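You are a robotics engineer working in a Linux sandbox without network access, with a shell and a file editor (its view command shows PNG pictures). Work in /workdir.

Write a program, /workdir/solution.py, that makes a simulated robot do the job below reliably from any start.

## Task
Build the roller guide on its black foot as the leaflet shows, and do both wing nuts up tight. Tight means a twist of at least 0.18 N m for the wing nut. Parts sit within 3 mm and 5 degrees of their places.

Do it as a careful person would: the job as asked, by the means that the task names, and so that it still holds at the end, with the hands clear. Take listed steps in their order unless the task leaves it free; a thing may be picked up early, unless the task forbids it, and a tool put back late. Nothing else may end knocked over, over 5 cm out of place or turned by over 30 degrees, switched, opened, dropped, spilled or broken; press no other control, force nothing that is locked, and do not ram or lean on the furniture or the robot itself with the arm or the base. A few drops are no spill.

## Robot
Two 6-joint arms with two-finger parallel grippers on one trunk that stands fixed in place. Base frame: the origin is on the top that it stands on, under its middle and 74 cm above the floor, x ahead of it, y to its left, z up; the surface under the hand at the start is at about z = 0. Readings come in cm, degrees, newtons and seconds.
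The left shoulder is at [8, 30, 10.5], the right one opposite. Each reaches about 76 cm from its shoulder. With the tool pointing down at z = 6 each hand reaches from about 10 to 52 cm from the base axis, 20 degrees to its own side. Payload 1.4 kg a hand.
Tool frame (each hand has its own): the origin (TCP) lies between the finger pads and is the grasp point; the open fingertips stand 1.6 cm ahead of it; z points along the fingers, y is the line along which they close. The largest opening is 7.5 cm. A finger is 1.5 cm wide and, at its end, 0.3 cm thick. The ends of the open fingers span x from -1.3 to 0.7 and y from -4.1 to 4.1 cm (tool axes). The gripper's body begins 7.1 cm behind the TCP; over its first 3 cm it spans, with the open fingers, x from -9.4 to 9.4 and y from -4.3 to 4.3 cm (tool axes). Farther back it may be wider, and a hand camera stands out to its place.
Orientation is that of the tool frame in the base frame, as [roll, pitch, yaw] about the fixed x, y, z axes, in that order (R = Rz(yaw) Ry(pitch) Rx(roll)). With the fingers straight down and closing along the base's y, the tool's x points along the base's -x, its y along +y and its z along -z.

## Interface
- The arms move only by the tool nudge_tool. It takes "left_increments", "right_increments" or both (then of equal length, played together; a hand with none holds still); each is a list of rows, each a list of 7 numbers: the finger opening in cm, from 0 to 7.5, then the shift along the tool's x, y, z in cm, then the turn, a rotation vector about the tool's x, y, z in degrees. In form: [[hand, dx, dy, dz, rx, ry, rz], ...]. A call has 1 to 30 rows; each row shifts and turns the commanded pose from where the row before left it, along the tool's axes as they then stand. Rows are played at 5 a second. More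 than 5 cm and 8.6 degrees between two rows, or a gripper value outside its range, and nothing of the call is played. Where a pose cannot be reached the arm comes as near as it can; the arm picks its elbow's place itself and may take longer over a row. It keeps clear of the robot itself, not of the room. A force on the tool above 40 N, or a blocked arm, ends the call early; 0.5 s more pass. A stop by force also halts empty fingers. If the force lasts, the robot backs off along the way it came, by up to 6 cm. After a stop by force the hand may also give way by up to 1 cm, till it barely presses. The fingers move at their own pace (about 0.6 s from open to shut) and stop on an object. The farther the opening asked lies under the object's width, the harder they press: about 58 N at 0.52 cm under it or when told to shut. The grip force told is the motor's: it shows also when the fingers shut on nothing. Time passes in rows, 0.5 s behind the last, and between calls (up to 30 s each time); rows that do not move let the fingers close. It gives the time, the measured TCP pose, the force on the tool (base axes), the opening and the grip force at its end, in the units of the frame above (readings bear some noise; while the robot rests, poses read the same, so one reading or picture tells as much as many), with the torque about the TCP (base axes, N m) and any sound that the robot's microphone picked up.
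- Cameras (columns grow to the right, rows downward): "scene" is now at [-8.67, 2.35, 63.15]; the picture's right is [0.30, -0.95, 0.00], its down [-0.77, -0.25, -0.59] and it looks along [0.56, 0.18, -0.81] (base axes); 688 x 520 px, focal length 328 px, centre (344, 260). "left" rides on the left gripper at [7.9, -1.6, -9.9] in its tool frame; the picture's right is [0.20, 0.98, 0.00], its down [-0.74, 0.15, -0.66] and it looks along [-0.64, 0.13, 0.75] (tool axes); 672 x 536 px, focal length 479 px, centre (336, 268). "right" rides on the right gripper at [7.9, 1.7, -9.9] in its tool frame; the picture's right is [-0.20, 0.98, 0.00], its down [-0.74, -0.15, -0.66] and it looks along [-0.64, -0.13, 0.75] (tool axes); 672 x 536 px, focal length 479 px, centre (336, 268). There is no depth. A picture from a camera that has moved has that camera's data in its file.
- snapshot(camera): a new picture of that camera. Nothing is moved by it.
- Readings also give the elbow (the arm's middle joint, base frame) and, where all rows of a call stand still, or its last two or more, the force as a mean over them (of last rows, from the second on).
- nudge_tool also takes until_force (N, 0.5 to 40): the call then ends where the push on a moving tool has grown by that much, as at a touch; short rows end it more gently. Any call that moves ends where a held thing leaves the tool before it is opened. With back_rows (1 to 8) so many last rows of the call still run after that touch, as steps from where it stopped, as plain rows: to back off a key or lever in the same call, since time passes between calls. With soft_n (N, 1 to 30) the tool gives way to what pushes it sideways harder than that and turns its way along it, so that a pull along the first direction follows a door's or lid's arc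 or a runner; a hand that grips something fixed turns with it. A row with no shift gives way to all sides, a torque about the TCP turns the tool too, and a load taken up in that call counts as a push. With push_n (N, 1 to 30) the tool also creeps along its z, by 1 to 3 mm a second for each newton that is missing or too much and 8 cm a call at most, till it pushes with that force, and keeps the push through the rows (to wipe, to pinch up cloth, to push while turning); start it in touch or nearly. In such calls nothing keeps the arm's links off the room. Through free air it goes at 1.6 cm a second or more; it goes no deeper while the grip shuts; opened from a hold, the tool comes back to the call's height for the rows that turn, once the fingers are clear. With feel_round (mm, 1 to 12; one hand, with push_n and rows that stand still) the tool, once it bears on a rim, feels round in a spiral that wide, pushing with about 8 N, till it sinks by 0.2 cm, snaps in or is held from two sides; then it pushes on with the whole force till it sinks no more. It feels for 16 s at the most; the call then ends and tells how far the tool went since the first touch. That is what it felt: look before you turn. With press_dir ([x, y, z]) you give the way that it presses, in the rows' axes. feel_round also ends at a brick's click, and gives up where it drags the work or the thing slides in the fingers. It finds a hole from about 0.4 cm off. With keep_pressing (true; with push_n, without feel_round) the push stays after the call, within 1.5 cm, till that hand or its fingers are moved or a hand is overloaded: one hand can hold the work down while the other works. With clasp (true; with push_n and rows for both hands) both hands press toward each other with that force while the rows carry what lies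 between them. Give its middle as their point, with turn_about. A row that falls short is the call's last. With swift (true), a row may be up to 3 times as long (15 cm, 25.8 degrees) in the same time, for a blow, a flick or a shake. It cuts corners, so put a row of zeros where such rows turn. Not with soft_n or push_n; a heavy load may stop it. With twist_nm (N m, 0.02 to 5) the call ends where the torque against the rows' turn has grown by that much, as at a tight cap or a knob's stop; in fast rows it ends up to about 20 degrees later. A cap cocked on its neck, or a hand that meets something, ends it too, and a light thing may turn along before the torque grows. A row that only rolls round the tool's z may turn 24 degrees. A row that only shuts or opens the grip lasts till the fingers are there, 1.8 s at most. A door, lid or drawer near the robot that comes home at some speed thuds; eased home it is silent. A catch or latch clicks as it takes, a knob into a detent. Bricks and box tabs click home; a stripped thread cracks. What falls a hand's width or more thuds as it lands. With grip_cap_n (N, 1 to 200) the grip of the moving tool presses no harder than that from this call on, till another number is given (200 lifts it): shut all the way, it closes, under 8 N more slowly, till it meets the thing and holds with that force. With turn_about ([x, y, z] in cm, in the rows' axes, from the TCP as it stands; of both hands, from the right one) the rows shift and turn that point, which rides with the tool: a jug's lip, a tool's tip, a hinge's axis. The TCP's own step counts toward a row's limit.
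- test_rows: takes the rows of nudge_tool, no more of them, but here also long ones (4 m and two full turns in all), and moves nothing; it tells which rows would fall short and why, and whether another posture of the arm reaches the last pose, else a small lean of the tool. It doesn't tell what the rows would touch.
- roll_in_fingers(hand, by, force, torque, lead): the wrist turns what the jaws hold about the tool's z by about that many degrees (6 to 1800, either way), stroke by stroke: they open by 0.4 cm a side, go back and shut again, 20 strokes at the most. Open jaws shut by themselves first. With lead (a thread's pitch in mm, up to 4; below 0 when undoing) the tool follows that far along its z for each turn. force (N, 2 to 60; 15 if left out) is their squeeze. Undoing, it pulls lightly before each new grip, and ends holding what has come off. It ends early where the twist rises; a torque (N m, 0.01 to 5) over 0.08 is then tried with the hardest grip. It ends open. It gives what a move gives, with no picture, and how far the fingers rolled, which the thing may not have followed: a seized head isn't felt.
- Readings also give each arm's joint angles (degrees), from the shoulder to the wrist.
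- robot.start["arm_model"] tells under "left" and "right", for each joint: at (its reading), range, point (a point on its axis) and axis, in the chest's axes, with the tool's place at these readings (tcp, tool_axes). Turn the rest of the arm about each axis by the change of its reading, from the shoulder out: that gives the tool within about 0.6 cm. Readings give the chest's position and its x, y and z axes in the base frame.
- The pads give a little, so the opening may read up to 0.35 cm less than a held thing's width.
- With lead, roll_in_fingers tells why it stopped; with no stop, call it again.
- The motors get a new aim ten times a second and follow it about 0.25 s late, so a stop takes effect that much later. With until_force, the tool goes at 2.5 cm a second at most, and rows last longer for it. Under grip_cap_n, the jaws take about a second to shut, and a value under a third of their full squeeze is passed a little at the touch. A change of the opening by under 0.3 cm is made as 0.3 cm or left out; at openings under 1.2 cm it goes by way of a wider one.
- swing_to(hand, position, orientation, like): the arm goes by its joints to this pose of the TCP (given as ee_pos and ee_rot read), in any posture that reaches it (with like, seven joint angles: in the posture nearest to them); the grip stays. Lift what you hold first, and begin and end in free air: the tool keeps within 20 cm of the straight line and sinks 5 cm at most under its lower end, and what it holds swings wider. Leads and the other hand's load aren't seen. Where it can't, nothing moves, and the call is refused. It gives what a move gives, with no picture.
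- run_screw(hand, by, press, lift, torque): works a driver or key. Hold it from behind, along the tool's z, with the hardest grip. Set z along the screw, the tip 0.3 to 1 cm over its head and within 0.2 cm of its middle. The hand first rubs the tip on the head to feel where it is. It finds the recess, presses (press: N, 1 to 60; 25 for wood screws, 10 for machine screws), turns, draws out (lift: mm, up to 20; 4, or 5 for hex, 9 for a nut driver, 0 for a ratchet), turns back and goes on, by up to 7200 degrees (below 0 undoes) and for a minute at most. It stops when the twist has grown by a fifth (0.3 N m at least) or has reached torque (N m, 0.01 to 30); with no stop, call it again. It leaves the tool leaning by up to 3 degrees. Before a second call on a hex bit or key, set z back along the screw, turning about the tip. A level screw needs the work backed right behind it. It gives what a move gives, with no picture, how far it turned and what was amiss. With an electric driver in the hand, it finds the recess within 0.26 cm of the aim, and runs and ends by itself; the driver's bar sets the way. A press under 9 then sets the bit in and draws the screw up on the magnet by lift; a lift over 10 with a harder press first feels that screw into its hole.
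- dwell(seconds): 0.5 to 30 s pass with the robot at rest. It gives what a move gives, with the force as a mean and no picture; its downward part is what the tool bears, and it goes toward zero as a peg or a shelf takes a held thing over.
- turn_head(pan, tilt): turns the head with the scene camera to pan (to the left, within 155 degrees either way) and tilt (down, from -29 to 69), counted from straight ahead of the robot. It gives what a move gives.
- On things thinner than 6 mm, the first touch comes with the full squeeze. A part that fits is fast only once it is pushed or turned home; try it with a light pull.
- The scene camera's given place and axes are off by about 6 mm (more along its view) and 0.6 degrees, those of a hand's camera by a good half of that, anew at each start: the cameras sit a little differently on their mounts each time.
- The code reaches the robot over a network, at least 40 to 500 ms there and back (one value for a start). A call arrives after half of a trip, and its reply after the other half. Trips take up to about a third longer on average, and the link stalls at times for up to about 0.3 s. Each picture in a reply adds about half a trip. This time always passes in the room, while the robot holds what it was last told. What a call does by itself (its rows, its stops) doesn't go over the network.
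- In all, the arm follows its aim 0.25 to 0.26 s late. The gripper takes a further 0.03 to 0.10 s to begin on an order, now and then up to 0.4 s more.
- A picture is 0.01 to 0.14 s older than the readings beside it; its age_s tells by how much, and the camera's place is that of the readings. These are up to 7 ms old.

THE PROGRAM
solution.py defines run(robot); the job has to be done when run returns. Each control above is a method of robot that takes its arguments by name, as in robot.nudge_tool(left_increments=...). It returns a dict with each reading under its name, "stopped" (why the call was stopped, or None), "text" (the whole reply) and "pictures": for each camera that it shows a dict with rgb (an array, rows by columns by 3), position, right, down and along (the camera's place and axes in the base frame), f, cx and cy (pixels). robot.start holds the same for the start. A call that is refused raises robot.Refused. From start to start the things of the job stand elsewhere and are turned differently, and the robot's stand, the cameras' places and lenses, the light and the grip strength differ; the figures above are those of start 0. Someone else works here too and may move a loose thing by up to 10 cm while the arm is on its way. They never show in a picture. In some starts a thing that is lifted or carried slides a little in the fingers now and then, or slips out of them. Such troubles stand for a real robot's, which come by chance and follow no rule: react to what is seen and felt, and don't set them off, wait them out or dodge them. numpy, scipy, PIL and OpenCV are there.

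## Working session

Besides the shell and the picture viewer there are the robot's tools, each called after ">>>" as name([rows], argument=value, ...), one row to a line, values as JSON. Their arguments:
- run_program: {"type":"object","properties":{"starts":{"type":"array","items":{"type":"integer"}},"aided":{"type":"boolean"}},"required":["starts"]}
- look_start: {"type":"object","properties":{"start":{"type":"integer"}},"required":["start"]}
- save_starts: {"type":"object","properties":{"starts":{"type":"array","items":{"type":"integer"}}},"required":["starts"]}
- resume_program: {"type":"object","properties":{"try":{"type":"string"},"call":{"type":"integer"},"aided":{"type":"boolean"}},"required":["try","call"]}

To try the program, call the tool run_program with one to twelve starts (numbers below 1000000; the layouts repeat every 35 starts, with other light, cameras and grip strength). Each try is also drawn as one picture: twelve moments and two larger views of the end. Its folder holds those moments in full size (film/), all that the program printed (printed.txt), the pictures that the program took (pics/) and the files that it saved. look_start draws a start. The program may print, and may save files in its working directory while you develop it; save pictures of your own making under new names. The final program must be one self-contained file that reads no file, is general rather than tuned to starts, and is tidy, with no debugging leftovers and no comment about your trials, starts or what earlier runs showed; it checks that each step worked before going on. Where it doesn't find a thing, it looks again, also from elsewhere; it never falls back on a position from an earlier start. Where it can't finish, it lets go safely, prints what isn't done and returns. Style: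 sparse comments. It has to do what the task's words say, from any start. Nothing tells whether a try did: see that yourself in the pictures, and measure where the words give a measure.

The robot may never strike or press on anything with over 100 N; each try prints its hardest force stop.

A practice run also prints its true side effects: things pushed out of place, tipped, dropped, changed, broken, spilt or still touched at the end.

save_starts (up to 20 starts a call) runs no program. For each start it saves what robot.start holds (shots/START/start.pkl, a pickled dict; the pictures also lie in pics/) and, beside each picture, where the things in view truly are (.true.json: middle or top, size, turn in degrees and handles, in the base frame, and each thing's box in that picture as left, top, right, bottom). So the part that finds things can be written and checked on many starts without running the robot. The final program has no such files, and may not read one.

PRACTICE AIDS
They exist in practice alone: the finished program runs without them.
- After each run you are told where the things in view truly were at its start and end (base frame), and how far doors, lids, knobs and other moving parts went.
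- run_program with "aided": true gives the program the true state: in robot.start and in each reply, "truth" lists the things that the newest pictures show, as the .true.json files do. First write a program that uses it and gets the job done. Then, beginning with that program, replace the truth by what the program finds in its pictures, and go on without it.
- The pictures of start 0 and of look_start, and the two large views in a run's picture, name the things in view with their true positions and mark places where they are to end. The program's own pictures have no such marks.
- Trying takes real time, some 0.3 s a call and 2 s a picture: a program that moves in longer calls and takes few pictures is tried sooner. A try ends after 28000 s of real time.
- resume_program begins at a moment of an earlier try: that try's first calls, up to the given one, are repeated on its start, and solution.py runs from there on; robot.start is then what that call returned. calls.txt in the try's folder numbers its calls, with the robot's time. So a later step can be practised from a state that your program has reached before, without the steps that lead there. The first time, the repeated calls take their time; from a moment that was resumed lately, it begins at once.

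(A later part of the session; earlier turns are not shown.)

```bash
cd /workdir/dev/src; cat a_base.py b_shapes.py d_arm.py e_motion.py
```

```text
"""Builds the roller guide on its foot and tightens both wing nuts.

Lengths are in cm and angles in radians. Poses are 4 x 4 matrices in the base frame. One Kalman
filter holds the arms' kinematic errors, the hand cameras' mounts and the pose of every thing; it
is fed by fitting the things' outlines to the hand cameras' pictures.
"""
import itertools
from collections import namedtuple

import cv2
import numpy as np
from scipy.spatial import ConvexHull, KDTree
from scipy.spatial.transform import Rotation

DEG = np.pi / 180
X, Y, Z = np.eye(3)


class Setback(Exception):
    """A step did not work and may be tried again."""


class Lost(Setback):
    """A thing is not where it was thought to be."""


# ---------------------------------------------------------------- poses

def turn(vector):
    vector = np.asarray(vector, float)
    return Rotation.from_rotvec(vector.reshape(-1, 3)).as_matrix().reshape(vector.shape + (3,))


def turn_vector(R):
    return Rotation.from_matrix(R.reshape(-1, 3, 3)).as_rotvec().reshape(R.shape[:-1])


def frame(place=(0, 0, 0), R=np.eye(3)):
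    place = np.asarray(place, float)
    T = np.zeros(np.broadcast_shapes(place.shape[:-1], R.shape[:-2]) + (4, 4))
    T[..., :3, :3], T[..., :3, 3], T[..., 3, 3] = R, place, 1
    return T


def hinge(axis, angle):
    """Pose that turns about coordinate axis 0, 1 or 2."""
    i, j = (axis + 1) % 3, (axis + 2) % 3
    T = np.zeros(np.shape(angle) + (4, 4)) + np.eye(4)
    T[..., i, i] = T[..., j, j] = np.cos(angle)
    T[..., j, i], T[..., i, j] = np.sin(angle), -np.sin(angle)
    return T


def inverse(T):
    R = np.swapaxes(T[..., :3, :3], -1, -2)
    return frame(-(R @ T[..., :3, 3:])[..., 0], R)


def small(d):
    """Pose of a six-vector: shift, then rotation vector."""
    return frame(d[..., :3], turn(d[..., 3:]))


def gap(A, B):
    """The six-vector d with A = B @ small(d)."""
    D = inverse(B) @ A
    return np.concatenate([D[..., :3, 3], turn_vector(D[..., :3, :3])], -1)


def apply(T, points):
    return points @ np.swapaxes(T[..., :3, :3], -1, -2) + T[..., None, :3, 3]


def standing(x, y, z=0.0, yaw=0.0):
    return frame((x, y, z)) @ hinge(2, yaw)


def raised(T, height):
    return frame(np.multiply.outer(height, Z)) @ T


def heading(T):
    return np.arctan2(T[..., 1, 0], T[..., 0, 0])


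def tool_yaw(T):
    """The yaw of a tool with level jaws, as pointing takes it."""
    return np.arctan2(-T[..., 0, 1], T[..., 1, 1])


def tool_pitch(T):
    """How far the fingers of a tool with level jaws are swung from straight down."""
    return np.arctan2(-T[..., 2, 0], -T[..., 2, 2])


def nearest_twin(T, like):
    """Of a pose and the one turned by half a turn, the one more like another."""
    return T if T[:3, 0] @ like[:3, 0] > 0 else T @ hinge(2, np.pi)


def lean(T):
    return np.arccos(np.clip(T[..., 2, 2], -1, 1))


def pointing(yaw, pitch):
    """Tool orientation with level jaws, the fingers swung from straight down toward yaw."""
    return hinge(2, yaw) @ hinge(1, np.pi - np.asarray(pitch))


def wrap(angle, period=2 * np.pi):
    return (angle + period / 2) % period - period / 2


def norm(v):
    return np.linalg.norm(v, axis=-1)


def unit(v):
    return v / np.maximum(norm(v), 1e-9)[..., None]


# ---------------------------------------------------------------- shapes

class Solid:
    """A convex solid."""

    def __init__(self, *corners):
        self.corners = np.vstack(corners).astype(float)
        self.hull = ConvexHull(self.corners)
        self.planes = np.unique(self.hull.equations.round(5), axis=0)

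    def distance(self, points):
        return (points @ self.planes[:, :3].T + self.planes[:, 3]).max(-1)

    def hides(self, points, eye, grow=-0.04):
        """Whether the solid lies between the eye and each point."""
        at_eye = self.planes[:, :3] @ eye + self.planes[:, 3] - grow
        rate = (points - eye) @ self.planes[:, :3].T
        crossing = -at_eye / np.where(np.abs(rate) < 1e-9, 1e-9, rate)
        enter = np.where(rate < 0, crossing, 0).max(1)
        return enter < np.where(rate >= 0, crossing, 1).min(1).clip(max=1)

    def edges(self):
        """Each edge as its two ends and the normals of its two faces."""
        hull = self.hull
        for face, others in enumerate(hull.neighbors):
            for k, other in enumerate(others):
                normals = hull.equations[[face, other], :3]
                if other > face and normals[0] @ normals[1] < 0.9999:
                    yield (*self.corners[np.delete(hull.simplices[face], k)], *normals)

    def skin(self, spacing):
        """Points spread over the surface."""
        points = []
        for a, b, c in self.corners[self.hull.simplices]:
            n = int(max(norm(b - a), norm(c - a), norm(c - b)) / spacing * 1.5) + 1
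            u, v = np.array([(i, j) for i in range(n + 1) for j in range(n + 1 - i)]).T / n
            points.append(a + np.outer(u, b - a) + np.outer(v, c - a))
        points = np.vstack(points)
        return points[np.unique((points / spacing).round(), axis=0, return_index=True)[1]]


def circle(radius, z, x=0.0, y=0.0, sides=32):
    a = np.arange(sides) * 2 * np.pi / sides
    return np.c_[x + radius * np.cos(a), y + radius * np.sin(a), np.full(sides, z)]


def rod(radius, low, high, x=0.0, y=0.0, chamfer=0.0, sides=32):
    rings = [(radius, low + chamfer), (radius, high - chamfer)]
    if chamfer:
        rings += [(radius - chamfer, low), (radius - chamfer, high)]
    return Solid(*(circle(r, z, x, y, sides) for r, z in rings))


def slab(length, width, low, high, corner=0.3):
    ring = circle(corner, 0, sides=16) @ turn(np.pi / 16 * Z) / np.cos(np.pi / 16)
    ring += np.sign(ring) * (length / 2 - corner, width / 2 - corner, 0)
    return Solid(ring + low * Z, ring + high * Z)


def box(xs, ys, zs):
    return Solid(list(itertools.product(xs, ys, zs)))


class Shape:
    """Convex solids plus rims, each as (circle, 1, -1 or 0 as it faces up, down or outward)."""

    def __init__(self, solids, rims=(), step=0.25, spacing=0.4):
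        self.solids = solids
        self.corners = np.vstack([s.corners for s in solids])
        self.middle = (self.corners.min(0) + self.corners.max(0)) / 2
        self.radius = norm(self.corners - self.middle).max()
        self.skin = np.vstack([s.skin(spacing) for s in solids])
        pieces = [(*edge, 0) for s in solids for edge in s.edges()]
        for ring, side in rims:
            for a, b in zip(ring, np.roll(ring, -1, 0)):
                out = unit(np.cross(b - a, Z))
                pieces.append((a, b, side * Z, out, 1) if side else (a, b, out, np.sign(a[2] - self.middle[2]) * Z, 1))
        rows = []
        for a, b, n, m, rim in pieces:
            count = int(norm(b - a) / step) + 1
            rows += [np.r_[a + (b - a) * (i + 0.5) / count, (b - a) / count, n, m, rim]
                     for i in range(count)]
        rows = np.array(rows)
        self.points, self.spans, self.left, self.right = np.split(rows[:, :12], 4, 1)
        self.rim = rows[:, 12] > 0
        self.sharp = ((self.left * self.right).sum(1) < 0.5) & ~self.rim

    def outline(self, eye):
        """The edges seen from an eye: points, spans, outward directions and how plain they are."""
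        sight = unit(eye - self.points)
        left, right = (sight * self.left).sum(1), (sight * self.right).sum(1)
        border = (left * right < 0) & ~self.rim
        shown = border | (self.sharp & (left > 0) & (right > 0)) | (self.rim & (left > 0.2))
        for solid in self.solids:
            shown[shown] = ~solid.hides(self.points[shown], eye)
        outward = np.where(self.rim[:, None], -self.right, self.left + self.right)
        plain = np.where(border | self.rim, 1.0, 0.4)
        return self.points[shown], self.spans[shown], outward[shown], plain[shown]


def tube(radius, height, chamfer, bands=()):
    return Shape([rod(radius, 0, height, chamfer=chamfer, sides=40)], [(circle(radius, z), 0) for z in bands])


def wing(side):
    profile = [(0.45, 0.1), (0.45, 0.85), (1.2, 1.65), (1.45, 1.7), (1.6, 1.45), (1.25, 0.65)]
    return Solid([(side * x, y, z) for x, z in profile for y in (-0.14, 0.14)])


def leaflet(depth):
    """The leaflet's corners, from the middle of its lower edge, and their copies that far behind."""
    return [(x + back, y, z) for x, z in ((0, 0), (15.3, 26.4)) for y in (-21.4, 21.4) for back in (0, depth)]


def finger(side, opening):
    """A finger's solids, from sections: z, the back and front x, the inner y and the outer ones."""
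    sections = [(1.45, -0.48, 0.57, 0.01, 0.25, 0.28), (0.55, -1.38, 0.57, 0.01, 0.05, 0.45),
                (-1.25, -2.95, 0.58, 0.09, 0.1, 0.76), (-4.68, -5.83, 0.59, 0.3, 1.2, 2.19),
                (-5.6, -8.8, 0.6, 0.3, 2.7, 2.6), (-7.1, -8.8, 0.6, 0.3, 2.7, 2.6)]
    rings = [[(x, side * (opening / 2 + y), z) for x, y in
              ((back, inner), (front, inner), (back, outer_back), (front, outer_front))]
             for z, back, front, inner, outer_back, outer_front in sections]
    return [Solid(a, b) for a, b in zip(rings, rings[1:])]


OPEN = 7.5
FOOT_TOP, STUD_TOP = 1.6, 6.7
SOCKETS, STUDS = (-3.6, 0.0, 3.6), (-6.3, 6.3)
STAND_HOLES, BOARD_PEGS, TRAY_PEGS = (-4.5, 0.0, 4.5), (-5.0, 0.0, 5.0), (-2.5, 2.5)

SHAPES = {
    "foot": Shape(
        [slab(18, 8, 0, FOOT_TOP, 0.5)]
        + [rod(0.3, FOOT_TOP - 0.2, STUD_TOP, x, chamfer=0.1, sides=20) for x in STUDS],
        [(circle(r, FOOT_TOP, x, sides=24), 1) for x in SOCKETS for r in (0.44, 0.75)]
        + [(circle(0.35, FOOT_TOP, x, y, 12), 1) for x in (-7.9, 7.9) for y in (-2.9, 2.9)], 0.4),
    "axle": tube(0.4, 5.4, 0.1),
    "washer": tube(1.192, 0.3, 0.05),
    "bush": tube(0.7, 2.8, 0.08),
    "roller": tube(1.6, 2.6, 0.075, (0.3, 2.3)),
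    "spacer": tube(0.65, 3.2, 0.04),
    "rail": Shape(
        [slab(14.8, 3.8, 0, 0.3), slab(14.4, 3.0, 0.1, 1.2, 0.6)],
        [(circle(0.45, 1.2, x, sides=20), 1) for x in SOCKETS]
        + [(circle(0.35, 1.2, x, sides=20), 1) for x in STUDS], 0.4),
    "nut": Shape([Solid(circle(0.7, 0), circle(0.55, 0.9)), wing(1), wing(-1)],
                 [(circle(0.3, 0.9, sides=20), 1)], 0.15, 0.3),
    "stand": Shape([slab(14, 4.4, 0, 2.2, 0.4)], step=0.5, spacing=0.7),
    "board": Shape([slab(15, 12, 0, 0.8)] + [rod(0.75, 0.6, 1.7, x, -3, sides=16) for x in BOARD_PEGS]
                   + [rod(0.28, 0.6, 1.8, x, 3, sides=12) for x in BOARD_PEGS], step=0.5, spacing=0.7),
    "tray": Shape([slab(10, 4.4, 0, 0.8)] + [rod(0.22, 0.6, 1.8, x, sides=12) for x in TRAY_PEGS],
                  step=0.5, spacing=0.7),
    "leaflet": Shape([Solid(leaflet(0.2))], step=1.0, spacing=1.2),
    "jaws": Shape(finger(-1, OPEN)[:3] + finger(1, OPEN)[:3], step=0.1),
}
FINGERS = {side: finger(side, 0) for side in (-1, 1)}
# ---------------------------------------------------------------- arms

JOINT_AXES = (2, 1, 1, 1, 0, 2)
FRICTION_LAG = np.array([0.3, 0.62, 0.65, 0.62, 0.58, 0.42]) * DEG
BACKLASH = np.array([0.07, 0.04, 0.04, 0.06, 0.06, 0.08]) * DEG
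STIFFNESS = np.array([8000, 8000, 8000, 1000, 1000, 1000])  # N cm for each radian
MOUNT_ERROR = np.array([0.25, 0.25, 0.4, 0.35 * DEG, 0.35 * DEG, 0.35 * DEG])


def link_errors():
    sigmas = np.tile([0.03, 0.03, 0.03, 0.1 * DEG, 0.1 * DEG, 0.1 * DEG], (6, 1))
    sigmas[0] = 1.0, 1.0, 0.7, 0.4 * DEG, 0.4 * DEG, 0
    sigmas[range(6), np.add(JOINT_AXES, 3)] = np.array([1.0, 1.0, 1.5, 3.0, 1.5, 4.0]) * DEG
    return sigmas.ravel()


class Kinematics:
    """One arm, its joints counted from the upright stretched posture, and its estimated errors."""

    def __init__(self, start, name, belief):
        self.name, self.belief = name, belief
        model = start["arm_model"][name]
        used = [i for i, axis in enumerate(model["axis"]) if any(axis)]
        chest = np.array(start["chest position"])
        points, axes = np.array(model["point"])[used] + chest, np.array(model["axis"])[used]
        tool = frame(model["tcp"] + chest, turn(turn_vector(np.array(model["tool_axes"]).T)))
        points[4] = points[5] = points[4] + axes[4] * ((points[5] - points[4]) @ axes[4])
        self.base = points[0]
        shoulder = points[1] - points[0]
        lengths = norm(np.diff(points, axis=0))[1:]
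        self.links = np.array([self.base, (norm(shoulder[:2]), 0, shoulder[2]), *np.outer(lengths, Z),
                               -apply(inverse(tool), points[4:5])[0]])
        now = self.joints(tool)
        signs = np.sign([T[:3, k] @ axis for T, k, axis in zip(self.chain(now), JOINT_AXES, axes)])
        ends = (np.array(model["range"])[used].T - np.array(model["at"])[used]) * DEG * signs + now
        self.low, self.high = ends.min(0), ends.max(0)
        self.low[4], self.high[4] = -78 * DEG, 78 * DEG
        self.errors = belief.add(link_errors())
        self.sag = belief.add(np.array([0.3, 0.4, 0.3, 0.3]) * DEG)
        self.lash = belief.add(BACKLASH)
        self.mount = belief.add(MOUNT_ERROR)
        self.nominal_mount = inverse(self.read_pose(start)) @ Picture(start["pictures"][name]).pose

    def read_pose(self, reply):
        turned = Rotation.from_euler("xyz", reply[self.name + "_ee_rot"], degrees=True)
        return frame(reply[self.name + "_ee_pos"], turned.as_matrix())

    def chain(self, q, errors=None):
        """Poses of the six joints and of the tool."""
        poses, T = [], np.eye(4)
        for i, axis in enumerate(JOINT_AXES):
            T = T @ frame(self.links[i])
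            if errors is not None:
                T = T @ errors[..., i, :, :]
            T = T @ hinge(axis, q[..., i])
            poses.append(T)
        return poses + [T @ frame(self.links[6])]

    def nominal(self, q):
        return self.chain(q)[-1]

    def true(self, q, state=None):
        state = self.belief.mean if state is None else state
        upper, fore, wrist = np.moveaxis(np.cumsum(q[..., 1:4], -1), -1, 0)
        loads = np.stack([np.sin(upper) + np.sin(fore), np.sin(fore) + 0.3 * np.sin(wrist),
                          np.sin(wrist) * np.cos(q[..., 4]), np.cos(wrist) * np.sin(q[..., 4])], -1)
        bent = np.pad(state[..., self.sag] * loads, [(0, 0)] * (max(q.ndim, state.ndim) - 1) + [(1, 1)])
        errors = small(state[..., self.errors].reshape(state.shape[:-1] + (6, 6)))
        return self.chain(q + bent + state[..., self.lash], errors)[-1]

    def camera_mount(self, state=None):
        state = self.belief.mean if state is None else state
        return self.nominal_mount @ small(state[..., self.mount])

    def joints(self, T):
        """Joint angles for a nominal tool pose; the elbow is straight where it is out of reach."""
        R = T[..., :3, :3]
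        wrist = T[..., :3, 3] - R @ self.links[6] - self.base
        azimuth = np.arctan2(wrist[..., 1], wrist[..., 0])
        M = hinge(2, -azimuth)[..., :3, :3] @ R
        slope = np.arctan2(M[..., 0, 2], M[..., 2, 2]) % (2 * np.pi)
        a, b, c = self.links[2:5, 2]
        out = norm(wrist[..., :2]) - self.links[1, 0] - c * np.sin(slope)
        up = wrist[..., 2] - self.links[1, 2] - c * np.cos(slope)
        elbow = np.arccos(np.clip((out ** 2 + up ** 2 - a * a - b * b) / (2 * a * b), -1, 1))
        shoulder = np.arctan2(out, up) - np.arctan2(b * np.sin(elbow), a + b * np.cos(elbow))
        return np.stack([azimuth, shoulder, elbow, slope - shoulder - elbow,
                         np.arcsin(np.clip(-M[..., 1, 2], -1, 1)),
                         np.arctan2(M[..., 1, 0], M[..., 1, 1])], -1)

    def reach(self, T, rounds=3):
        """Joint readings at which the tool truly has this pose."""
        q = self.joints(T)
        for _ in range(rounds):
            q = self.joints(T @ inverse(self.true(q)) @ self.nominal(q))
        return q

    def room(self, q):
        """Angle left to the nearest end of a joint's range, a stretched elbow counting as one."""
        low = np.maximum(self.low, np.where(np.arange(6) == 2, 10 * DEG, -np.inf))
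        return np.minimum(q - low, self.high - q).min(-1)


class Arm(Kinematics):
    """Moves one arm, keeping track of its measured joints (q) and its commanded ones (aim)."""

    def __init__(self, robot, name, belief):
        super().__init__(robot.start, name, belief)
        self.robot, self.grip = robot, OPEN
        self.load = self.aim = self.commanded = None
        self.q = self.joints(self.read_pose(robot.start))
        self.note(robot.start)

    def note(self, reply):
        before, self.q = self.q, self.joints(self.read_pose(reply))
        self.belief.fade(self.lash, np.exp(-np.abs(self.q - before) / (3 * DEG)), BACKLASH)
        self.opening = reply[self.name + "_width"]
        self.force = np.array(reply.get(self.name + "_mean force", reply[self.name + "_contact_force"]))
        self.torque = np.array(reply[self.name + "_wrist_torque"])
        self.angles = reply[self.name + "_joint angles"]
        self.stopped = reply["stopped"] or next((key for key in reply if "out of reach" in key), None)

    def pose(self, state=None):
        return self.true(self.q, state)

    def swing(self, q):
        T = self.nominal(q)
        turned = Rotation.from_matrix(T[:3, :3]).as_euler("xyz", degrees=True)
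        self.note(self.robot.swing_to(hand=self.name, position=T[:3, 3].tolist(),
                                      orientation=turned.tolist(), like=list(self.angles)))
        self.aim, self.commanded = None if self.stopped else q, T

    def relax(self):
        """Command the present posture, so that the arm pushes on nothing."""
        if self.aim is None:
            self.swing(self.q)
        else:
            self.play([self.q])

    def play(self, aims, grip=None, **options):
        """Play a row for each aim, and more where a step is too long. False if it was stopped."""
        if self.aim is None:
            self.swing(self.q)
            self.aim = self.joints(self.commanded)
        self.grip = self.grip if grip is None else grip
        steps = [self.aim]
        for aim in aims:
            step = gap(self.nominal(aim), self.nominal(steps[-1]))
            count = int(max(norm(step[:3]) / 4.6, norm(step[3:]) / (8.2 * DEG))) + 1
            steps += list(np.linspace(steps[-1], aim, count + 1)[1:])
        rows, units = [], np.repeat([1, DEG], 3)
        for pose in self.nominal(np.array(steps[1:])):
            # The robot takes two decimals; what is rounded off goes into the next row.
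            rows.append(np.r_[self.grip, gap(pose, self.commanded) / units].round(2))
            self.commanded = self.commanded @ small(rows[-1][1:] * units)
        for chunk in np.array_split(rows, (len(rows) + 29) // 30):
            self.note(self.robot.nudge_tool(**{self.name + "_increments": chunk.tolist()}, **options))
            if self.stopped:
                self.aim = None
                return False
        self.aim = steps[-1]
        return True

    def set_grip(self, grip, **options):
        return self.play([self.q if self.aim is None else self.aim], grip, **options)

    def lead(self, path):
        """The aims that make the joints run along a path in spite of their friction."""
        earlier = np.vstack([self.q] * 3 + [path])[:len(path)]
        return path + FRICTION_LAG * np.tanh((path - earlier) / (0.2 * DEG))

    def paced(self, path, pace):
        """A path cut into rows of at most so many cm, easing in and out."""
        poses = self.nominal(np.vstack([self.q, path]))
        steps = gap(poses[1:], poses[:-1])
        times = np.r_[0, np.cumsum(np.maximum(norm(steps[:, :3]) / pace, norm(steps[:, 3:]) / (7 * DEG)) + 1e-9)]
        speeds = np.ones(int(times[-1]) + 3)
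        speeds[[0, -2, -1]] = 0.5, 0.6, 0.25
        marks = np.cumsum(speeds) / speeds.sum() * times[-1]
        return np.stack([np.interp(marks, times, joint) for joint in np.vstack([self.q, path]).T], 1)

    def follow(self, path, pace=3.5, **options):
        return self.play(self.lead(self.paced(path, pace)), **options)

    def line(self, *poses):
        """The joint path that takes the tool straight from pose to pose."""
        points = []
        for a, b in zip((self.pose(), *poses), poses):
            points.append(a @ small(np.outer(np.linspace(0, 1, 9)[1:], gap(b, a))))
        return self.reach(np.concatenate(points))

    def rates(self, points):
        """Where points of the tool are, and how they move with each joint."""
        places = apply(self.true(self.q + np.vstack([np.zeros(6), 1e-4 * np.eye(6)])), np.atleast_2d(points))
        return places[0], np.moveaxis(places[1:] - places[0], 0, -1) / 1e-4

    def aim_at(self, points, goals, tolerance):
        """Work the wrist till the shoulder alone would bring points of the tool down on their goals."""
        used = slice(3, 5 if len(points) == 1 else 6)
        for attempt in range(8):
            places, rates = self.rates(points)
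            both = np.concatenate([rates, (goals - places)[..., None]], -1)
            both = (both - both[:, :, 1:2] * both[:, 2:] / both[:, 2:, 1:2])[:, :2]
            rates, miss = both[..., :6], both[..., 6]
            if norm(miss).max() < tolerance * (1 + attempt / 8):
                break
            step = np.zeros(6)
            step[used] = np.linalg.lstsq(np.vstack(rates)[:, used], miss.ravel(), rcond=None)[0]
            step[np.abs(step) * np.linalg.norm(rates, axis=1).max(0) < 0.6 * tolerance] = 0
            run_up, lead = np.sign(step) * DEG, np.sign(step) * FRICTION_LAG
            there = self.q + step.clip(-4 * DEG, 4 * DEG)
            self.play([there - run_up - lead] * 2 + [there - share * run_up + lead for share in (0.6, 0.3, 0.1, 0)])
        return norm(miss).max(), attempt

    def sink(self, point, depth):
        """The path that lowers a point of the tool with the shoulder alone."""
        return self.q + np.outer((0.5, 1), np.eye(6)[1]) * -depth / self.rates(point)[1][0, 2, 1]

    def pushing(self, path, point, force):
        """How far the aims must lie beyond a path for a point of the tool to press down with a force."""
        heights = apply(self.true(path[:, None] + np.vstack([np.zeros(6), 1e-4 * np.eye(6)])), point[None])[..., 0, 2]
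        return -force * (heights[:, 1:] - heights[:, :1]) / 1e-4 / STIFFNESS
```

```bash
cd /workdir/dev/src; cat c_belief.py f_view.py g_space.py
```

```text
# ---------------------------------------------------------------- estimation

class Belief:
    """Mean and covariance of all that is estimated."""

    def __init__(self):
        self.mean, self.cov, self.spare = np.zeros(0), np.zeros((0, 0)), []

    def add(self, sigmas):
        n = len(self.mean)
        self.mean = np.pad(self.mean, (0, len(sigmas)))
        self.cov = np.pad(self.cov, (0, len(sigmas)))
        part = slice(n, len(self.mean))
        self.loosen(part, sigmas)
        return part

    def loosen(self, part, sigmas):
        self.cov[part, part] += np.diag(np.square(sigmas))

    def fade(self, part, kept, sigmas):
        """Keep a share of a part and make up the rest with fresh noise."""
        kept = np.ones(len(sigmas)) * kept
        self.mean[part] *= kept
        self.cov[part] *= kept[:, None]
        self.cov[:, part] *= kept
        self.loosen(part, np.sqrt(1 - kept ** 2) * sigmas)

    def linearised(self, pose_of):
        """A pose that depends on the state, and its derivative."""
        n = len(self.mean)
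        poses = pose_of(self.mean + np.vstack([np.zeros(n), 1e-5 * np.eye(n)]))
        return poses[0], gap(poses[1:], poses[0]).T / 1e-5

    def spread(self, pose_of):
        pose, H = self.linearised(pose_of)
        return pose, H @ self.cov @ H.T

    def update(self, pose_of, fit):
        prior = self.mean
        for _ in range(3):
            pose, H = self.linearised(pose_of)
            PH = self.cov @ H.T
            gain = PH @ np.linalg.inv(np.eye(6) + fit.information @ H @ PH)
            miss = H @ (self.mean - prior) - gap(pose, fit.pose)
            self.mean = prior + gain @ (fit.pull + fit.information @ miss)
        self.cov = self.cov - gain @ fit.information @ PH.T
        self.cov = (self.cov + self.cov.T) / 2

    def redefine(self, part, pose_of):
        """Let a part stand for the error of another pose; gives that pose."""
        pose, H = self.linearised(pose_of)
        G = np.eye(len(self.mean))
        G[part] = H
        self.cov = G @ self.cov @ G.T
        self.mean[part] = 0
        return pose


class Body:
    """A thing with its pose in the frame of its holder: the table (None), an arm or another thing."""

    def __init__(self, belief, kind, pose, sigmas, holder=None, trust=0.0):
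        self.belief, self.kind, self.trust = belief, kind, trust
        self.failures, self.turned, self.tight = 0, 0.0, False
        self.width = self.seat = None
        self.part = belief.spare.pop() if belief.spare else belief.add(np.zeros(6))
        self.reset(pose, sigmas, holder)

    @property
    def shape(self):
        return SHAPES[self.kind]

    def local(self, state=None):
        state = self.belief.mean if state is None else state
        return self.origin @ small(state[..., self.part])

    def pose(self, state=None):
        return self.holder.pose(state) @ self.local(state) if self.holder else self.local(state)

    def middle(self):
        return apply(self.pose(), self.shape.middle[None])[0]

    def hand_to(self, holder):
        self.origin = self.belief.redefine(self.part, lambda state: inverse(holder.pose(state)) @ self.pose(state)
                                           if holder else self.pose(state))
        self.holder = holder

    def reframe(self, change):
        """Describe the same thing in another frame in which it looks alike."""
        self.origin = self.belief.redefine(self.part, lambda state: self.local(state) @ change)

    def reset(self, pose, sigmas, holder=None):
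        self.origin, self.holder = pose, holder
        self.belief.fade(self.part, 0, np.zeros(6))
        self.loosen(sigmas)

    def own_axes(self, sigmas):
        """Uncertainties along and about the base's axes, told in the thing's own."""
        return np.sqrt(np.reshape(sigmas, (2, 3)) ** 2 @ self.pose()[:3, :3] ** 2).ravel()

    def loosen(self, sigmas):
        self.belief.loosen(self.part, self.own_axes(sigmas))


def slack(across, up=0.01, tilt=0.1, yaw=0.0):
    """Uncertainty of a standing thing, with the angles in degrees."""
    return np.array([across, across, up, tilt * DEG, tilt * DEG, yaw * DEG])


# ---------------------------------------------------------------- pictures

SEARCH_TOLERANCES = (7.0, 3.5, 1.8)


def sample(image, pixels):
    flat = np.asarray(pixels, np.float32).reshape(len(pixels), -1, 2)
    values = cv2.remap(image, flat, None, cv2.INTER_LINEAR, borderMode=cv2.BORDER_REPLICATE)
    return values.reshape(pixels.shape[:-1] + image.shape[2:])


class Picture:
    def __init__(self, data):
        axes = np.array([data["right"], data["down"], data["along"]]).T
        self.pose = frame(data["position"], turn(turn_vector(axes)))
        self.focal, self.centre = data["f"], np.array([data["cx"], data["cy"]]) - 0.5
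        self.rgb = np.asarray(data["rgb"], np.float32)[..., :3]
        self.size = np.array(self.rgb.shape[1::-1])
        smooth = cv2.GaussianBlur(self.rgb, (0, 0), 0.8)
        self.slopes = [cv2.Sobel(smooth, -1, dx, 1 - dx, ksize=1, scale=0.5) for dx in (1, 0)]
        level = cv2.GaussianBlur(smooth.mean(2), (0, 0), 3)
        self.faint = 1.0 + 0.008 * level
        log = np.log(smooth + 6)
        self.colour = np.dstack([log[..., 0] - log[..., 1], log[..., 2] - log[..., 1], log[..., 1]])
        self.wood = self.wood_colour()
        self.edge_maps = {}

    def wood_colour(self):
        """Log colour (red and blue over green, and green) of the table in this light."""
        pixels = np.mgrid[:self.size[0]:4, :self.size[1]:4].reshape(2, -1).T
        colours = self.colour[pixels[:, 1], pixels[:, 0]]
        red, blue, light = colours.T
        woody = (red - blue > 0.1) & (red < 0.22) & (blue > -0.3) & (light > 4.3)
        near = norm(self.on_plane(pixels, 0) - (25, 0, 0)) < 40
        for chosen in (woody & near, woody):
            if chosen.sum() > 300:
                return np.median(colours[chosen], 0)
        return np.array([0.08, -0.15, 5.1])

    def tint(self, name):
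        """How well each pixel has a colour, from 0 to 1."""
        red, blue, light = np.moveaxis(self.colour - self.wood, -1, 0)
        margins = {"orange": lambda: np.minimum(red - 0.19, -blue - 0.05),
                   "gold": lambda: np.minimum(-blue - 0.13, 0.27 - red),
                   "blue": lambda: blue - red - 0.5,
                   "black": lambda: np.minimum(0.5 - blue + red, np.minimum(-light - 0.3, blue) / 2),
                   "grey": lambda: np.minimum(0.55 - blue + red, np.minimum(0.16 - red, blue + 0.18))}
        return np.clip(0.5 + 10 * margins[name](), 0, 1).astype(np.float32)

    def edge_map(self, tolerance):
        """Nearness to an edge, for eight directions of its normal."""
        if tolerance not in self.edge_maps:
            gx, gy = self.slopes
            xx, yy, xy = (gx * gx).sum(2), (gy * gy).sum(2), (gx * gy).sum(2)
            strength = np.sqrt(np.hypot(xx - yy, 2 * xy)) / self.faint
            angle = np.arctan2(2 * xy, xx - yy) / 2
            u, v = np.meshgrid(*map(np.arange, self.size))
            here, step = np.dstack([u, v]), np.dstack([np.cos(angle), np.sin(angle)])
            crest = (strength > 1.2) & (strength >= np.maximum(sample(strength, here + step),
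                                                               sample(strength, here - step)))
            maps = []
            for k in range(8):
                edges = crest & (np.abs(wrap(angle - k * np.pi / 8, np.pi)) < 0.3)
                maps.append(cv2.distanceTransform((~edges).astype(np.uint8), cv2.DIST_L2, 3))
            for t in SEARCH_TOLERANCES:
                near = np.exp(-np.square(np.minimum(maps, 50) / t))
                self.edge_maps[t] = near - 0.5 * near.mean(0)
        return self.edge_maps[tolerance]

    def on_plane(self, pixels, height):
        """Where rays meet a level plane, going by the camera's given pose."""
        rays = self.rays(pixels) @ self.pose[:3, :3].T
        return self.pose[:3, 3] + rays * (height - self.pose[2, 3]) / np.minimum(rays[..., 2:], -0.01)

    def project(self, points):
        """Pixels of points in the camera's frame."""
        return self.centre + self.focal * points[..., :2] / np.maximum(points[..., 2:], 0.5)

    def rays(self, pixels):
        flat = (np.asarray(pixels) - self.centre) / self.focal
        return np.concatenate([flat, np.ones_like(flat[..., :1])], -1)

    def inside(self, pixels, margin=3):
        return np.all((pixels > margin) & (pixels < self.size - 1 - margin), -1)

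    def contrast(self, pixels, normals):
        """Strength of an edge across each normal, 1 being just noticeable."""
        gx, gy = (sample(slope, pixels) for slope in self.slopes)
        nx, ny = normals[..., :1], normals[..., 1:]
        across, along = norm(gx * nx + gy * ny), norm(gy * nx - gx * ny)
        return np.maximum(across - 0.8 * along, 0) / sample(self.faint, pixels)

    def find_edges(self, pixels, normals, reach):
        """Distance along each normal to the likeliest edge, and its strength."""
        steps = np.arange(-reach - 1, reach + 1.01, 0.5)
        lines = pixels[:, None] + normals[:, None] * steps[:, None]
        side = normals[:, None, ::-1] * (1, -1)
        strength = sum(self.contrast(lines + k * side, normals[:, None]) for k in (-1, 0, 1)) / 3
        a, b, c = strength[:, :-2], strength[:, 1:-1], strength[:, 2:]
        merit = np.sqrt(b) * np.exp(-(steps[1:-1] / reach) ** 2) * (b > a) * (b >= c)
        best = np.arange(len(pixels)), merit.argmax(1)
        a, b, c = a[best], b[best], c[best]
        distance = steps[1:-1][best[1]] + 0.25 * (a - c) / np.minimum(a - 2 * b + c, -1e-6)
        return distance.clip(-reach - 1, reach + 1), b * (merit[best] > 0)


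class Outline:
    """What the camera can see of a shape at a pose in the camera's frame."""

    def __init__(self, picture, shape, pose, screens):
        self.picture = picture
        points, spans, outward, plain = shape.outline(inverse(pose)[:3, 3])
        seen = apply(pose, points)
        pixels = picture.project(seen)
        along = picture.project(apply(pose, points + 0.01 * spans)) - pixels
        weights = 100 * norm(along) * plain
        shown = picture.inside(pixels) & (seen[:, 2] > 2)
        for solid, to_solid in screens:
            shown[shown] = ~solid.hides(apply(to_solid, seen[shown]), to_solid[:3, 3], 0.03)
        self.share = weights[shown].sum() / max(weights.sum(), 1e-9)
        normals = unit(along)[:, ::-1] * (1, -1)
        out = picture.project(apply(pose, points + 0.01 * outward)) - pixels
        normals *= np.where((normals * out).sum(1) < 0, -1, 1)[:, None]
        self.points, self.spans, self.pixels = points[shown], spans[shown], pixels[shown]
        self.normals, self.weights = normals[shown], weights[shown]
        self.length = self.weights.sum()

    def offsets(self, poses):
        moved = self.picture.project(apply(poses, self.points)) - self.pixels
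        return (moved * self.normals).sum(-1)

    def agreement(self):
        distance, strength = self.picture.find_edges(self.pixels, self.normals, 2.0)
        hit = np.exp(-(distance / 1.6) ** 2) * np.clip(strength - 0.3, 0, 1)
        return hit @ self.weights / self.length


def search(picture, shape, expected, cov, tint, rng, count=4000):
    """The likeliest poses, with their merits, among those that a covariance allows."""
    outline = Outline(picture, shape, expected, [])
    if outline.length < 30:
        return []
    chosen = np.searchsorted(np.cumsum(outline.weights), (np.arange(64) + 0.5) / 64 * outline.length)
    points, spans = outline.points[chosen], outline.spans[chosen]
    inner = shape.skin[rng.integers(len(shape.skin), size=16)]
    values, vectors = np.linalg.eigh(cov)
    root = vectors * np.sqrt(values.clip(0))
    J = outline.offsets(expected @ small(1e-3 * root.T)).T[chosen] / 1e-3
    _, motions, basis = np.linalg.svd(J / 8, full_matrices=False)
    root = root @ basis.T
    tries = 1.4 * rng.standard_normal((count, 6)) * (motions > 1)
    for tolerance in SEARCH_TOLERANCES:
        poses = expected @ small(tries @ root.T)
        pixels = picture.project(apply(poses, points))
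        along = picture.project(apply(poses, points + spans)) - pixels
        bins = np.round(np.arctan2(along[..., 0], -along[..., 1]) / np.pi * 8).astype(int) % 8
        u, v = np.moveaxis(pixels.round().clip(0, picture.size - 1).astype(int), -1, 0)
        edges = np.where(picture.inside(pixels), picture.edge_map(tolerance)[bins, v, u], 0.2).mean(1)
        colour = sample(tint, picture.project(apply(poses, inner))).mean(1)
        merits = edges * (0.3 + np.minimum(colour, 0.7)) - 0.004 * (tries ** 2).sum(1)
        order = np.argsort(-merits)
        best = []
        while len(order) and len(best) < 16:
            best.append(order[0])
            order = order[norm((tries[order] - tries[order[0]]) * motions) > tolerance]
        jitter = np.minimum(0.6 * tolerance / (motions + 1e-6), 0.7) * (motions > 0.5)
        tries = np.repeat(tries[best], count // 64, 0)
        tries += jitter * rng.standard_normal(tries.shape)
    return [(merits[i], poses[i]) for i in best[:3]]


class Fit:
    """A shape's pose in the camera's frame, drawn from a guess toward the picture's edges."""

    def __init__(self, picture, shape, expected, cov, screens, guess=None, reaches=(5, 3, 2)):
        shift = np.zeros(6) if guess is None else gap(guess, expected)
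        self.pose, self.score, self.length, self.share, self.surprise = expected, 0.0, 0.0, 0.0, 0.0
        steps = small(1e-4 * np.eye(6))
        for reach in reaches:
            pose = expected @ small(shift)
            outline = Outline(picture, shape, pose, screens)
            if outline.length < 30:
                return
            distance, strength = picture.find_edges(outline.pixels, outline.normals, reach)
            trust = outline.weights * np.clip(strength / 2 - 0.25, 0, 1)
            trust *= min(1 / 6, 120 / outline.length) / max(0.7, reach / 4) ** 2
            # A seventh unknown lets the whole outline swell, as blur and glare make it do.
            J = np.c_[outline.offsets(pose @ steps).T / 1e-4, np.ones(len(trust))]
            wanted = distance + J[:, :6] @ shift
            wide = np.diag(np.full(7, 0.3 ** 2))
            wide[:6, :6] = cov
            answer = np.r_[shift, 0]
            for scale in (reach / 1.5, reach / 2.5, reach / 3.5):
                weights = trust / (1 + ((wanted - J @ answer) / scale) ** 2)
                info = J.T @ (J * weights[:, None])
                answer = wide @ np.linalg.solve(np.eye(7) + info @ wide, J.T @ (weights * wanted))
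            shift = answer[:6]
        self.pose = expected @ small(shift)
        self.information = info[:6, :6] - np.outer(info[6, :6], info[6, :6]) / (info[6, 6] + 0.3 ** -2)
        self.pull = J[:, :6].T @ (weights * (wanted - J @ answer))
        self.surprise = np.sqrt(max(shift @ self.pull, 0))
        outline = Outline(picture, shape, self.pose, screens)
        self.length, self.share = outline.length, outline.share
        self.score = outline.agreement() if outline.length >= 30 else 0.0


# ---------------------------------------------------------------- seeing

TINTS = {"foot": "black", "axle": "grey", "washer": "gold", "bush": "orange", "roller": "orange",
         "spacer": "grey", "rail": "grey", "nut": "grey", "stand": "blue", "board": "blue", "tray": "blue",
         "jaws": "black", "leaflet": "grey"}
PLATE = box((-9.6, 1.0), (-6.8, 6.8), (-9.3, -6.6))


class View(Picture):
    """A hand camera's picture, with the arm's posture."""

    def __init__(self, data, arm, opening):
        super().__init__(data)
        self.arm, self.opening = arm, opening
        self.q = arm.joints(self.pose @ inverse(arm.nominal_mount))

    def camera(self, state=None):
        return self.arm.true(self.q, state) @ self.arm.camera_mount(state)

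    def relative(self, body):
        """The body's pose in the camera's frame, as a function of the state."""
        if body.holder is self.arm:
            return lambda state: inverse(self.arm.camera_mount(state)) @ body.local(state)
        return lambda state: inverse(self.camera(state)) @ body.pose(state)

    def jaw(self, side, state=None):
        return inverse(self.arm.camera_mount(state)) @ frame(side * self.opening / 2 * Y)

    def gripper(self):
        """The gripper's solids, each with the camera's pose in its frame."""
        return [(PLATE, self.arm.camera_mount())] + [(solid, inverse(self.jaw(side)))
                                                     for side in FINGERS for solid in FINGERS[side]]

    def screens(self, body, bodies):
        """The solids that may hide a body."""
        if body.kind == "jaws":
            return []
        screens, state = self.gripper(), self.arm.belief.mean
        middle = apply(self.relative(body)(state), body.shape.middle[None])[0]
        to_camera = inverse(self.camera())
        for other in bodies:
            if other is not body:
                pose = self.relative(other)(state) if other.holder is self.arm else to_camera @ other.pose()
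                centre = apply(pose, other.shape.middle[None])[0]
                nearest = middle * np.clip(centre @ middle / (middle @ middle), 0, 1)
                if norm(centre - nearest) < body.shape.radius + other.shape.radius:
                    screens += [(solid, inverse(pose)) for solid in other.shape.solids]
        return screens

    def measure(self, body, bodies, drift=np.zeros(6)):
        """The best fit of a body around its expected pose, from which it may have drifted."""
        expected, cov = body.belief.spread(self.relative(body))
        cov = cov + np.diag(body.own_axes(drift) ** 2)
        screens = self.screens(body, bodies)
        outline = Outline(self, body.shape, expected, [])
        guesses = [expected]
        if outline.length > 30:
            J = outline.offsets(expected @ small(1e-4 * np.eye(6))).T / 1e-4
            if np.average(((J @ cov) * J).sum(1), weights=outline.weights) > 2.0 ** 2:
                guesses += self.candidates(body, expected, cov)
        fits = [Fit(self, body.shape, expected, cov, screens, guess) for guess in guesses]
        return max(fits, key=lambda fit: fit.score * min(1, fit.length / 150) - 0.004 * fit.surprise ** 2)

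    def candidates(self, body, expected, cov):
        rng, tint = np.random.default_rng(0), self.tint(TINTS[body.kind])
        yaws, count = [0.0], 4000
        if cov[5, 5] > (25 * DEG) ** 2:
            yaws, count = np.arange(-90, 90, 15) * DEG, 1500
            narrow = np.diag([1, 1, 1, 1, 1, 6 * DEG / np.sqrt(cov[5, 5])])
            cov = narrow @ cov @ narrow
        found = []
        for yaw in yaws:
            back = np.kron(np.eye(2), turn(-yaw * Z))
            found += search(self, body.shape, expected @ hinge(2, yaw), back @ cov @ back.T, tint, rng, count)
        return [pose for _, pose in sorted(found, key=lambda entry: -entry[0])[:4]]


# ---------------------------------------------------------------- room to move

HAND = [box((-10.0, 1.2), (-5.2, 5.2), (-12.5, -6.7)), rod(3.6, -20, -9, -4.45, sides=12)]
CAMERA = Solid(list(itertools.product((-1.9, 1.9), (-1.9, 1.9), (-3.0, 0.4))))
STALK = box((0, 7.9), (-2.8, 2.8), (-13.5, -10.0))
ARM_BASE = [box((-3.8, 3.8), (-10, 10), (0, 0.5)), rod(4, 0, 10.5, sides=12)]
POLE = [rod(5.5, 0, 0.8, sides=12), Solid(circle(3.3, 0, sides=12), circle(3.3, 50, -16, sides=12))]
TRUNK = rod(3.2, 0, 55, sides=12).skin(1.5)
SOCKET = np.vstack([solid.skin(1.0) for solid in ARM_BASE])
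COLUMN = np.vstack([SOCKET, rod(4.5, 10, 40, sides=12).skin(2.0)])
BACKDROP = np.vstack([Solid(leaflet(0), [(18, y, 0) for y in (-21.4, 21.4)]).skin(1.2),
                      np.mgrid[17:18, -80:81:3, 0:52:3].reshape(3, -1).T])
PAD = np.array([0.05, 0, 1.2])
SNUG = 0.8


def finger_corners(opening):
    return np.vstack([solid.corners + side * opening / 2 * Y for side in FINGERS for solid in FINGERS[side]]
                     + [(0, side * opening / 2, 1.6) for side in FINGERS])


def hand_corners(arm, opening):
    return np.vstack([finger_corners(opening), apply(arm.nominal_mount, CAMERA.corners)]
                     + [solid.corners for solid in HAND])


def limbs(arm, q):
    """Middles of balls, 5 cm in radius, that cover the upper arm and then the forearm and wrist."""
    chain = arm.chain(q)
    shoulder, elbow, wrist, knuckle = (T[..., None, :3, 3] for T in chain[1:5])
    shares = np.linspace(0, 1, 7)[:, None]
    return np.concatenate([shoulder + shares * (elbow - shoulder), elbow + shares * (wrist - elbow), knuckle,
                           apply(chain[4], -6 * X[None])], -2)


def arm_clouds(arm, q, opening):
    """Clouds of points whose hulls cover an arm from its base plate to its finger tips."""
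    tool, balls = arm.true(q), limbs(arm, q)
    ball = 5 * unit(np.array(list(itertools.product((-1, 0, 1), repeat=3))))
    hand = [solid.corners + side * opening / 2 * Y for side in FINGERS for solid in FINGERS[side]]
    hand += [solid.corners for solid in HAND + [STALK]] + [apply(arm.nominal_mount, CAMERA.corners)]
    return ([solid.corners + arm.base * (1, 1, 0) for solid in ARM_BASE] + [apply(tool, points) for points in hand]
            + [np.vstack([a + ball, b + ball]) for a, b in zip(balls, balls[1:])])


def hand_distance(arm, points, opening, camera_bonus=0.0):
    """Distance from the hand to points in the tool's frame; the fingers may come nearer than the rest."""
    mirrored = points.copy()
    mirrored[..., 1] = np.abs(points[..., 1]) - opening / 2
    camera = np.minimum(CAMERA.distance(apply(inverse(arm.nominal_mount), points)), STALK.distance(points))
    return np.min([solid.distance(mirrored) + 0.65 for solid in FINGERS[1]]
                  + [solid.distance(points) for solid in HAND] + [camera + camera_bonus], 0)


def clearance(arm, q, opening, obstacles):
    """For each posture, the least gap between the arm and the table, itself or the obstacles' points."""
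    tools, balls, corners = arm.true(q), limbs(arm, q), hand_corners(arm, opening)
    gaps = apply(tools, corners[corners[:, 2] < -4])[..., 2].min(1)
    gaps = np.minimum(gaps, hand_distance(arm, apply(inverse(tools), balls[:, :5]), opening, 3.0).min(1) - 5.2)
    tall = KDTree(obstacles[obstacles[:, 2] > 8])
    for k, tool in enumerate(tools):
        points = apply(inverse(tool), obstacles)
        points = points[norm(points - (-2, 0, -9)) < 17]
        gaps[k] = hand_distance(arm, points, opening).min(initial=gaps[k])
        gaps[k] = min(gaps[k], tall.query(balls[k, 4:])[0].min() - 5)
    return gaps


def route(arm, start, goal, opening, obstacles, height=8.0):
    """A joint path to a posture that rises over all that stands on the table."""
    t = np.linspace(0, 1, 41)[1:, None]
    across = np.clip((t - 0.15) / 0.7, 0, 1)
    bump = np.sin(np.pi / 2 * np.clip(np.minimum(t, 1 - t) / 0.25, 0, 1))
    straight = start + (goal - start) * across ** 2 * (3 - 2 * across)
    corners = hand_corners(arm, opening)
    if arm.load:
        corners = np.vstack([corners, apply(arm.load.local(), arm.load.shape.corners)])
    ends = np.array([start, goal])
    places, room = arm.true(ends)[:, :2, 3], clearance(arm, ends, opening, obstacles)
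    best, best_margin = straight, -np.inf
    detours = itertools.product((0, 4, 8, 13, 20, 30, 45), (0, 20, 45))
    for lift, fold in sorted(detours, key=lambda detour: detour[0] + 1.2 * detour[1]):
        path = straight + bump * DEG * np.array([0, -lift - 0.8 * fold, fold, -0.5 * fold, 0, 0])
        path = path.clip(np.minimum(arm.low + DEG, ends.min(0)), np.maximum(arm.high - DEG, ends.max(0)))
        tools = arm.true(path)
        away = norm(tools[:, None, :2, 3] - places)
        wrists = apply(inverse(arm.chain(path)[0]) @ arm.chain(path)[4], np.zeros((1, 3)))[..., 0]
        margin = (apply(tools, corners)[..., 2].min(1) - np.minimum(height, 2.5 * away.min(1))).min()
        margin -= 99 * (wrists.min() < 5)
        if margin > best_margin:
            wanted = np.minimum(1.5, (room - 0.3 + 0.2 * away).min(1))
            margin = min(margin, (clearance(arm, path[::2], opening, obstacles) - wanted[::2]).min())
        if margin > best_margin:
            best, best_margin = path, margin
        if margin >= 0:
            break
    return best, best_margin
```

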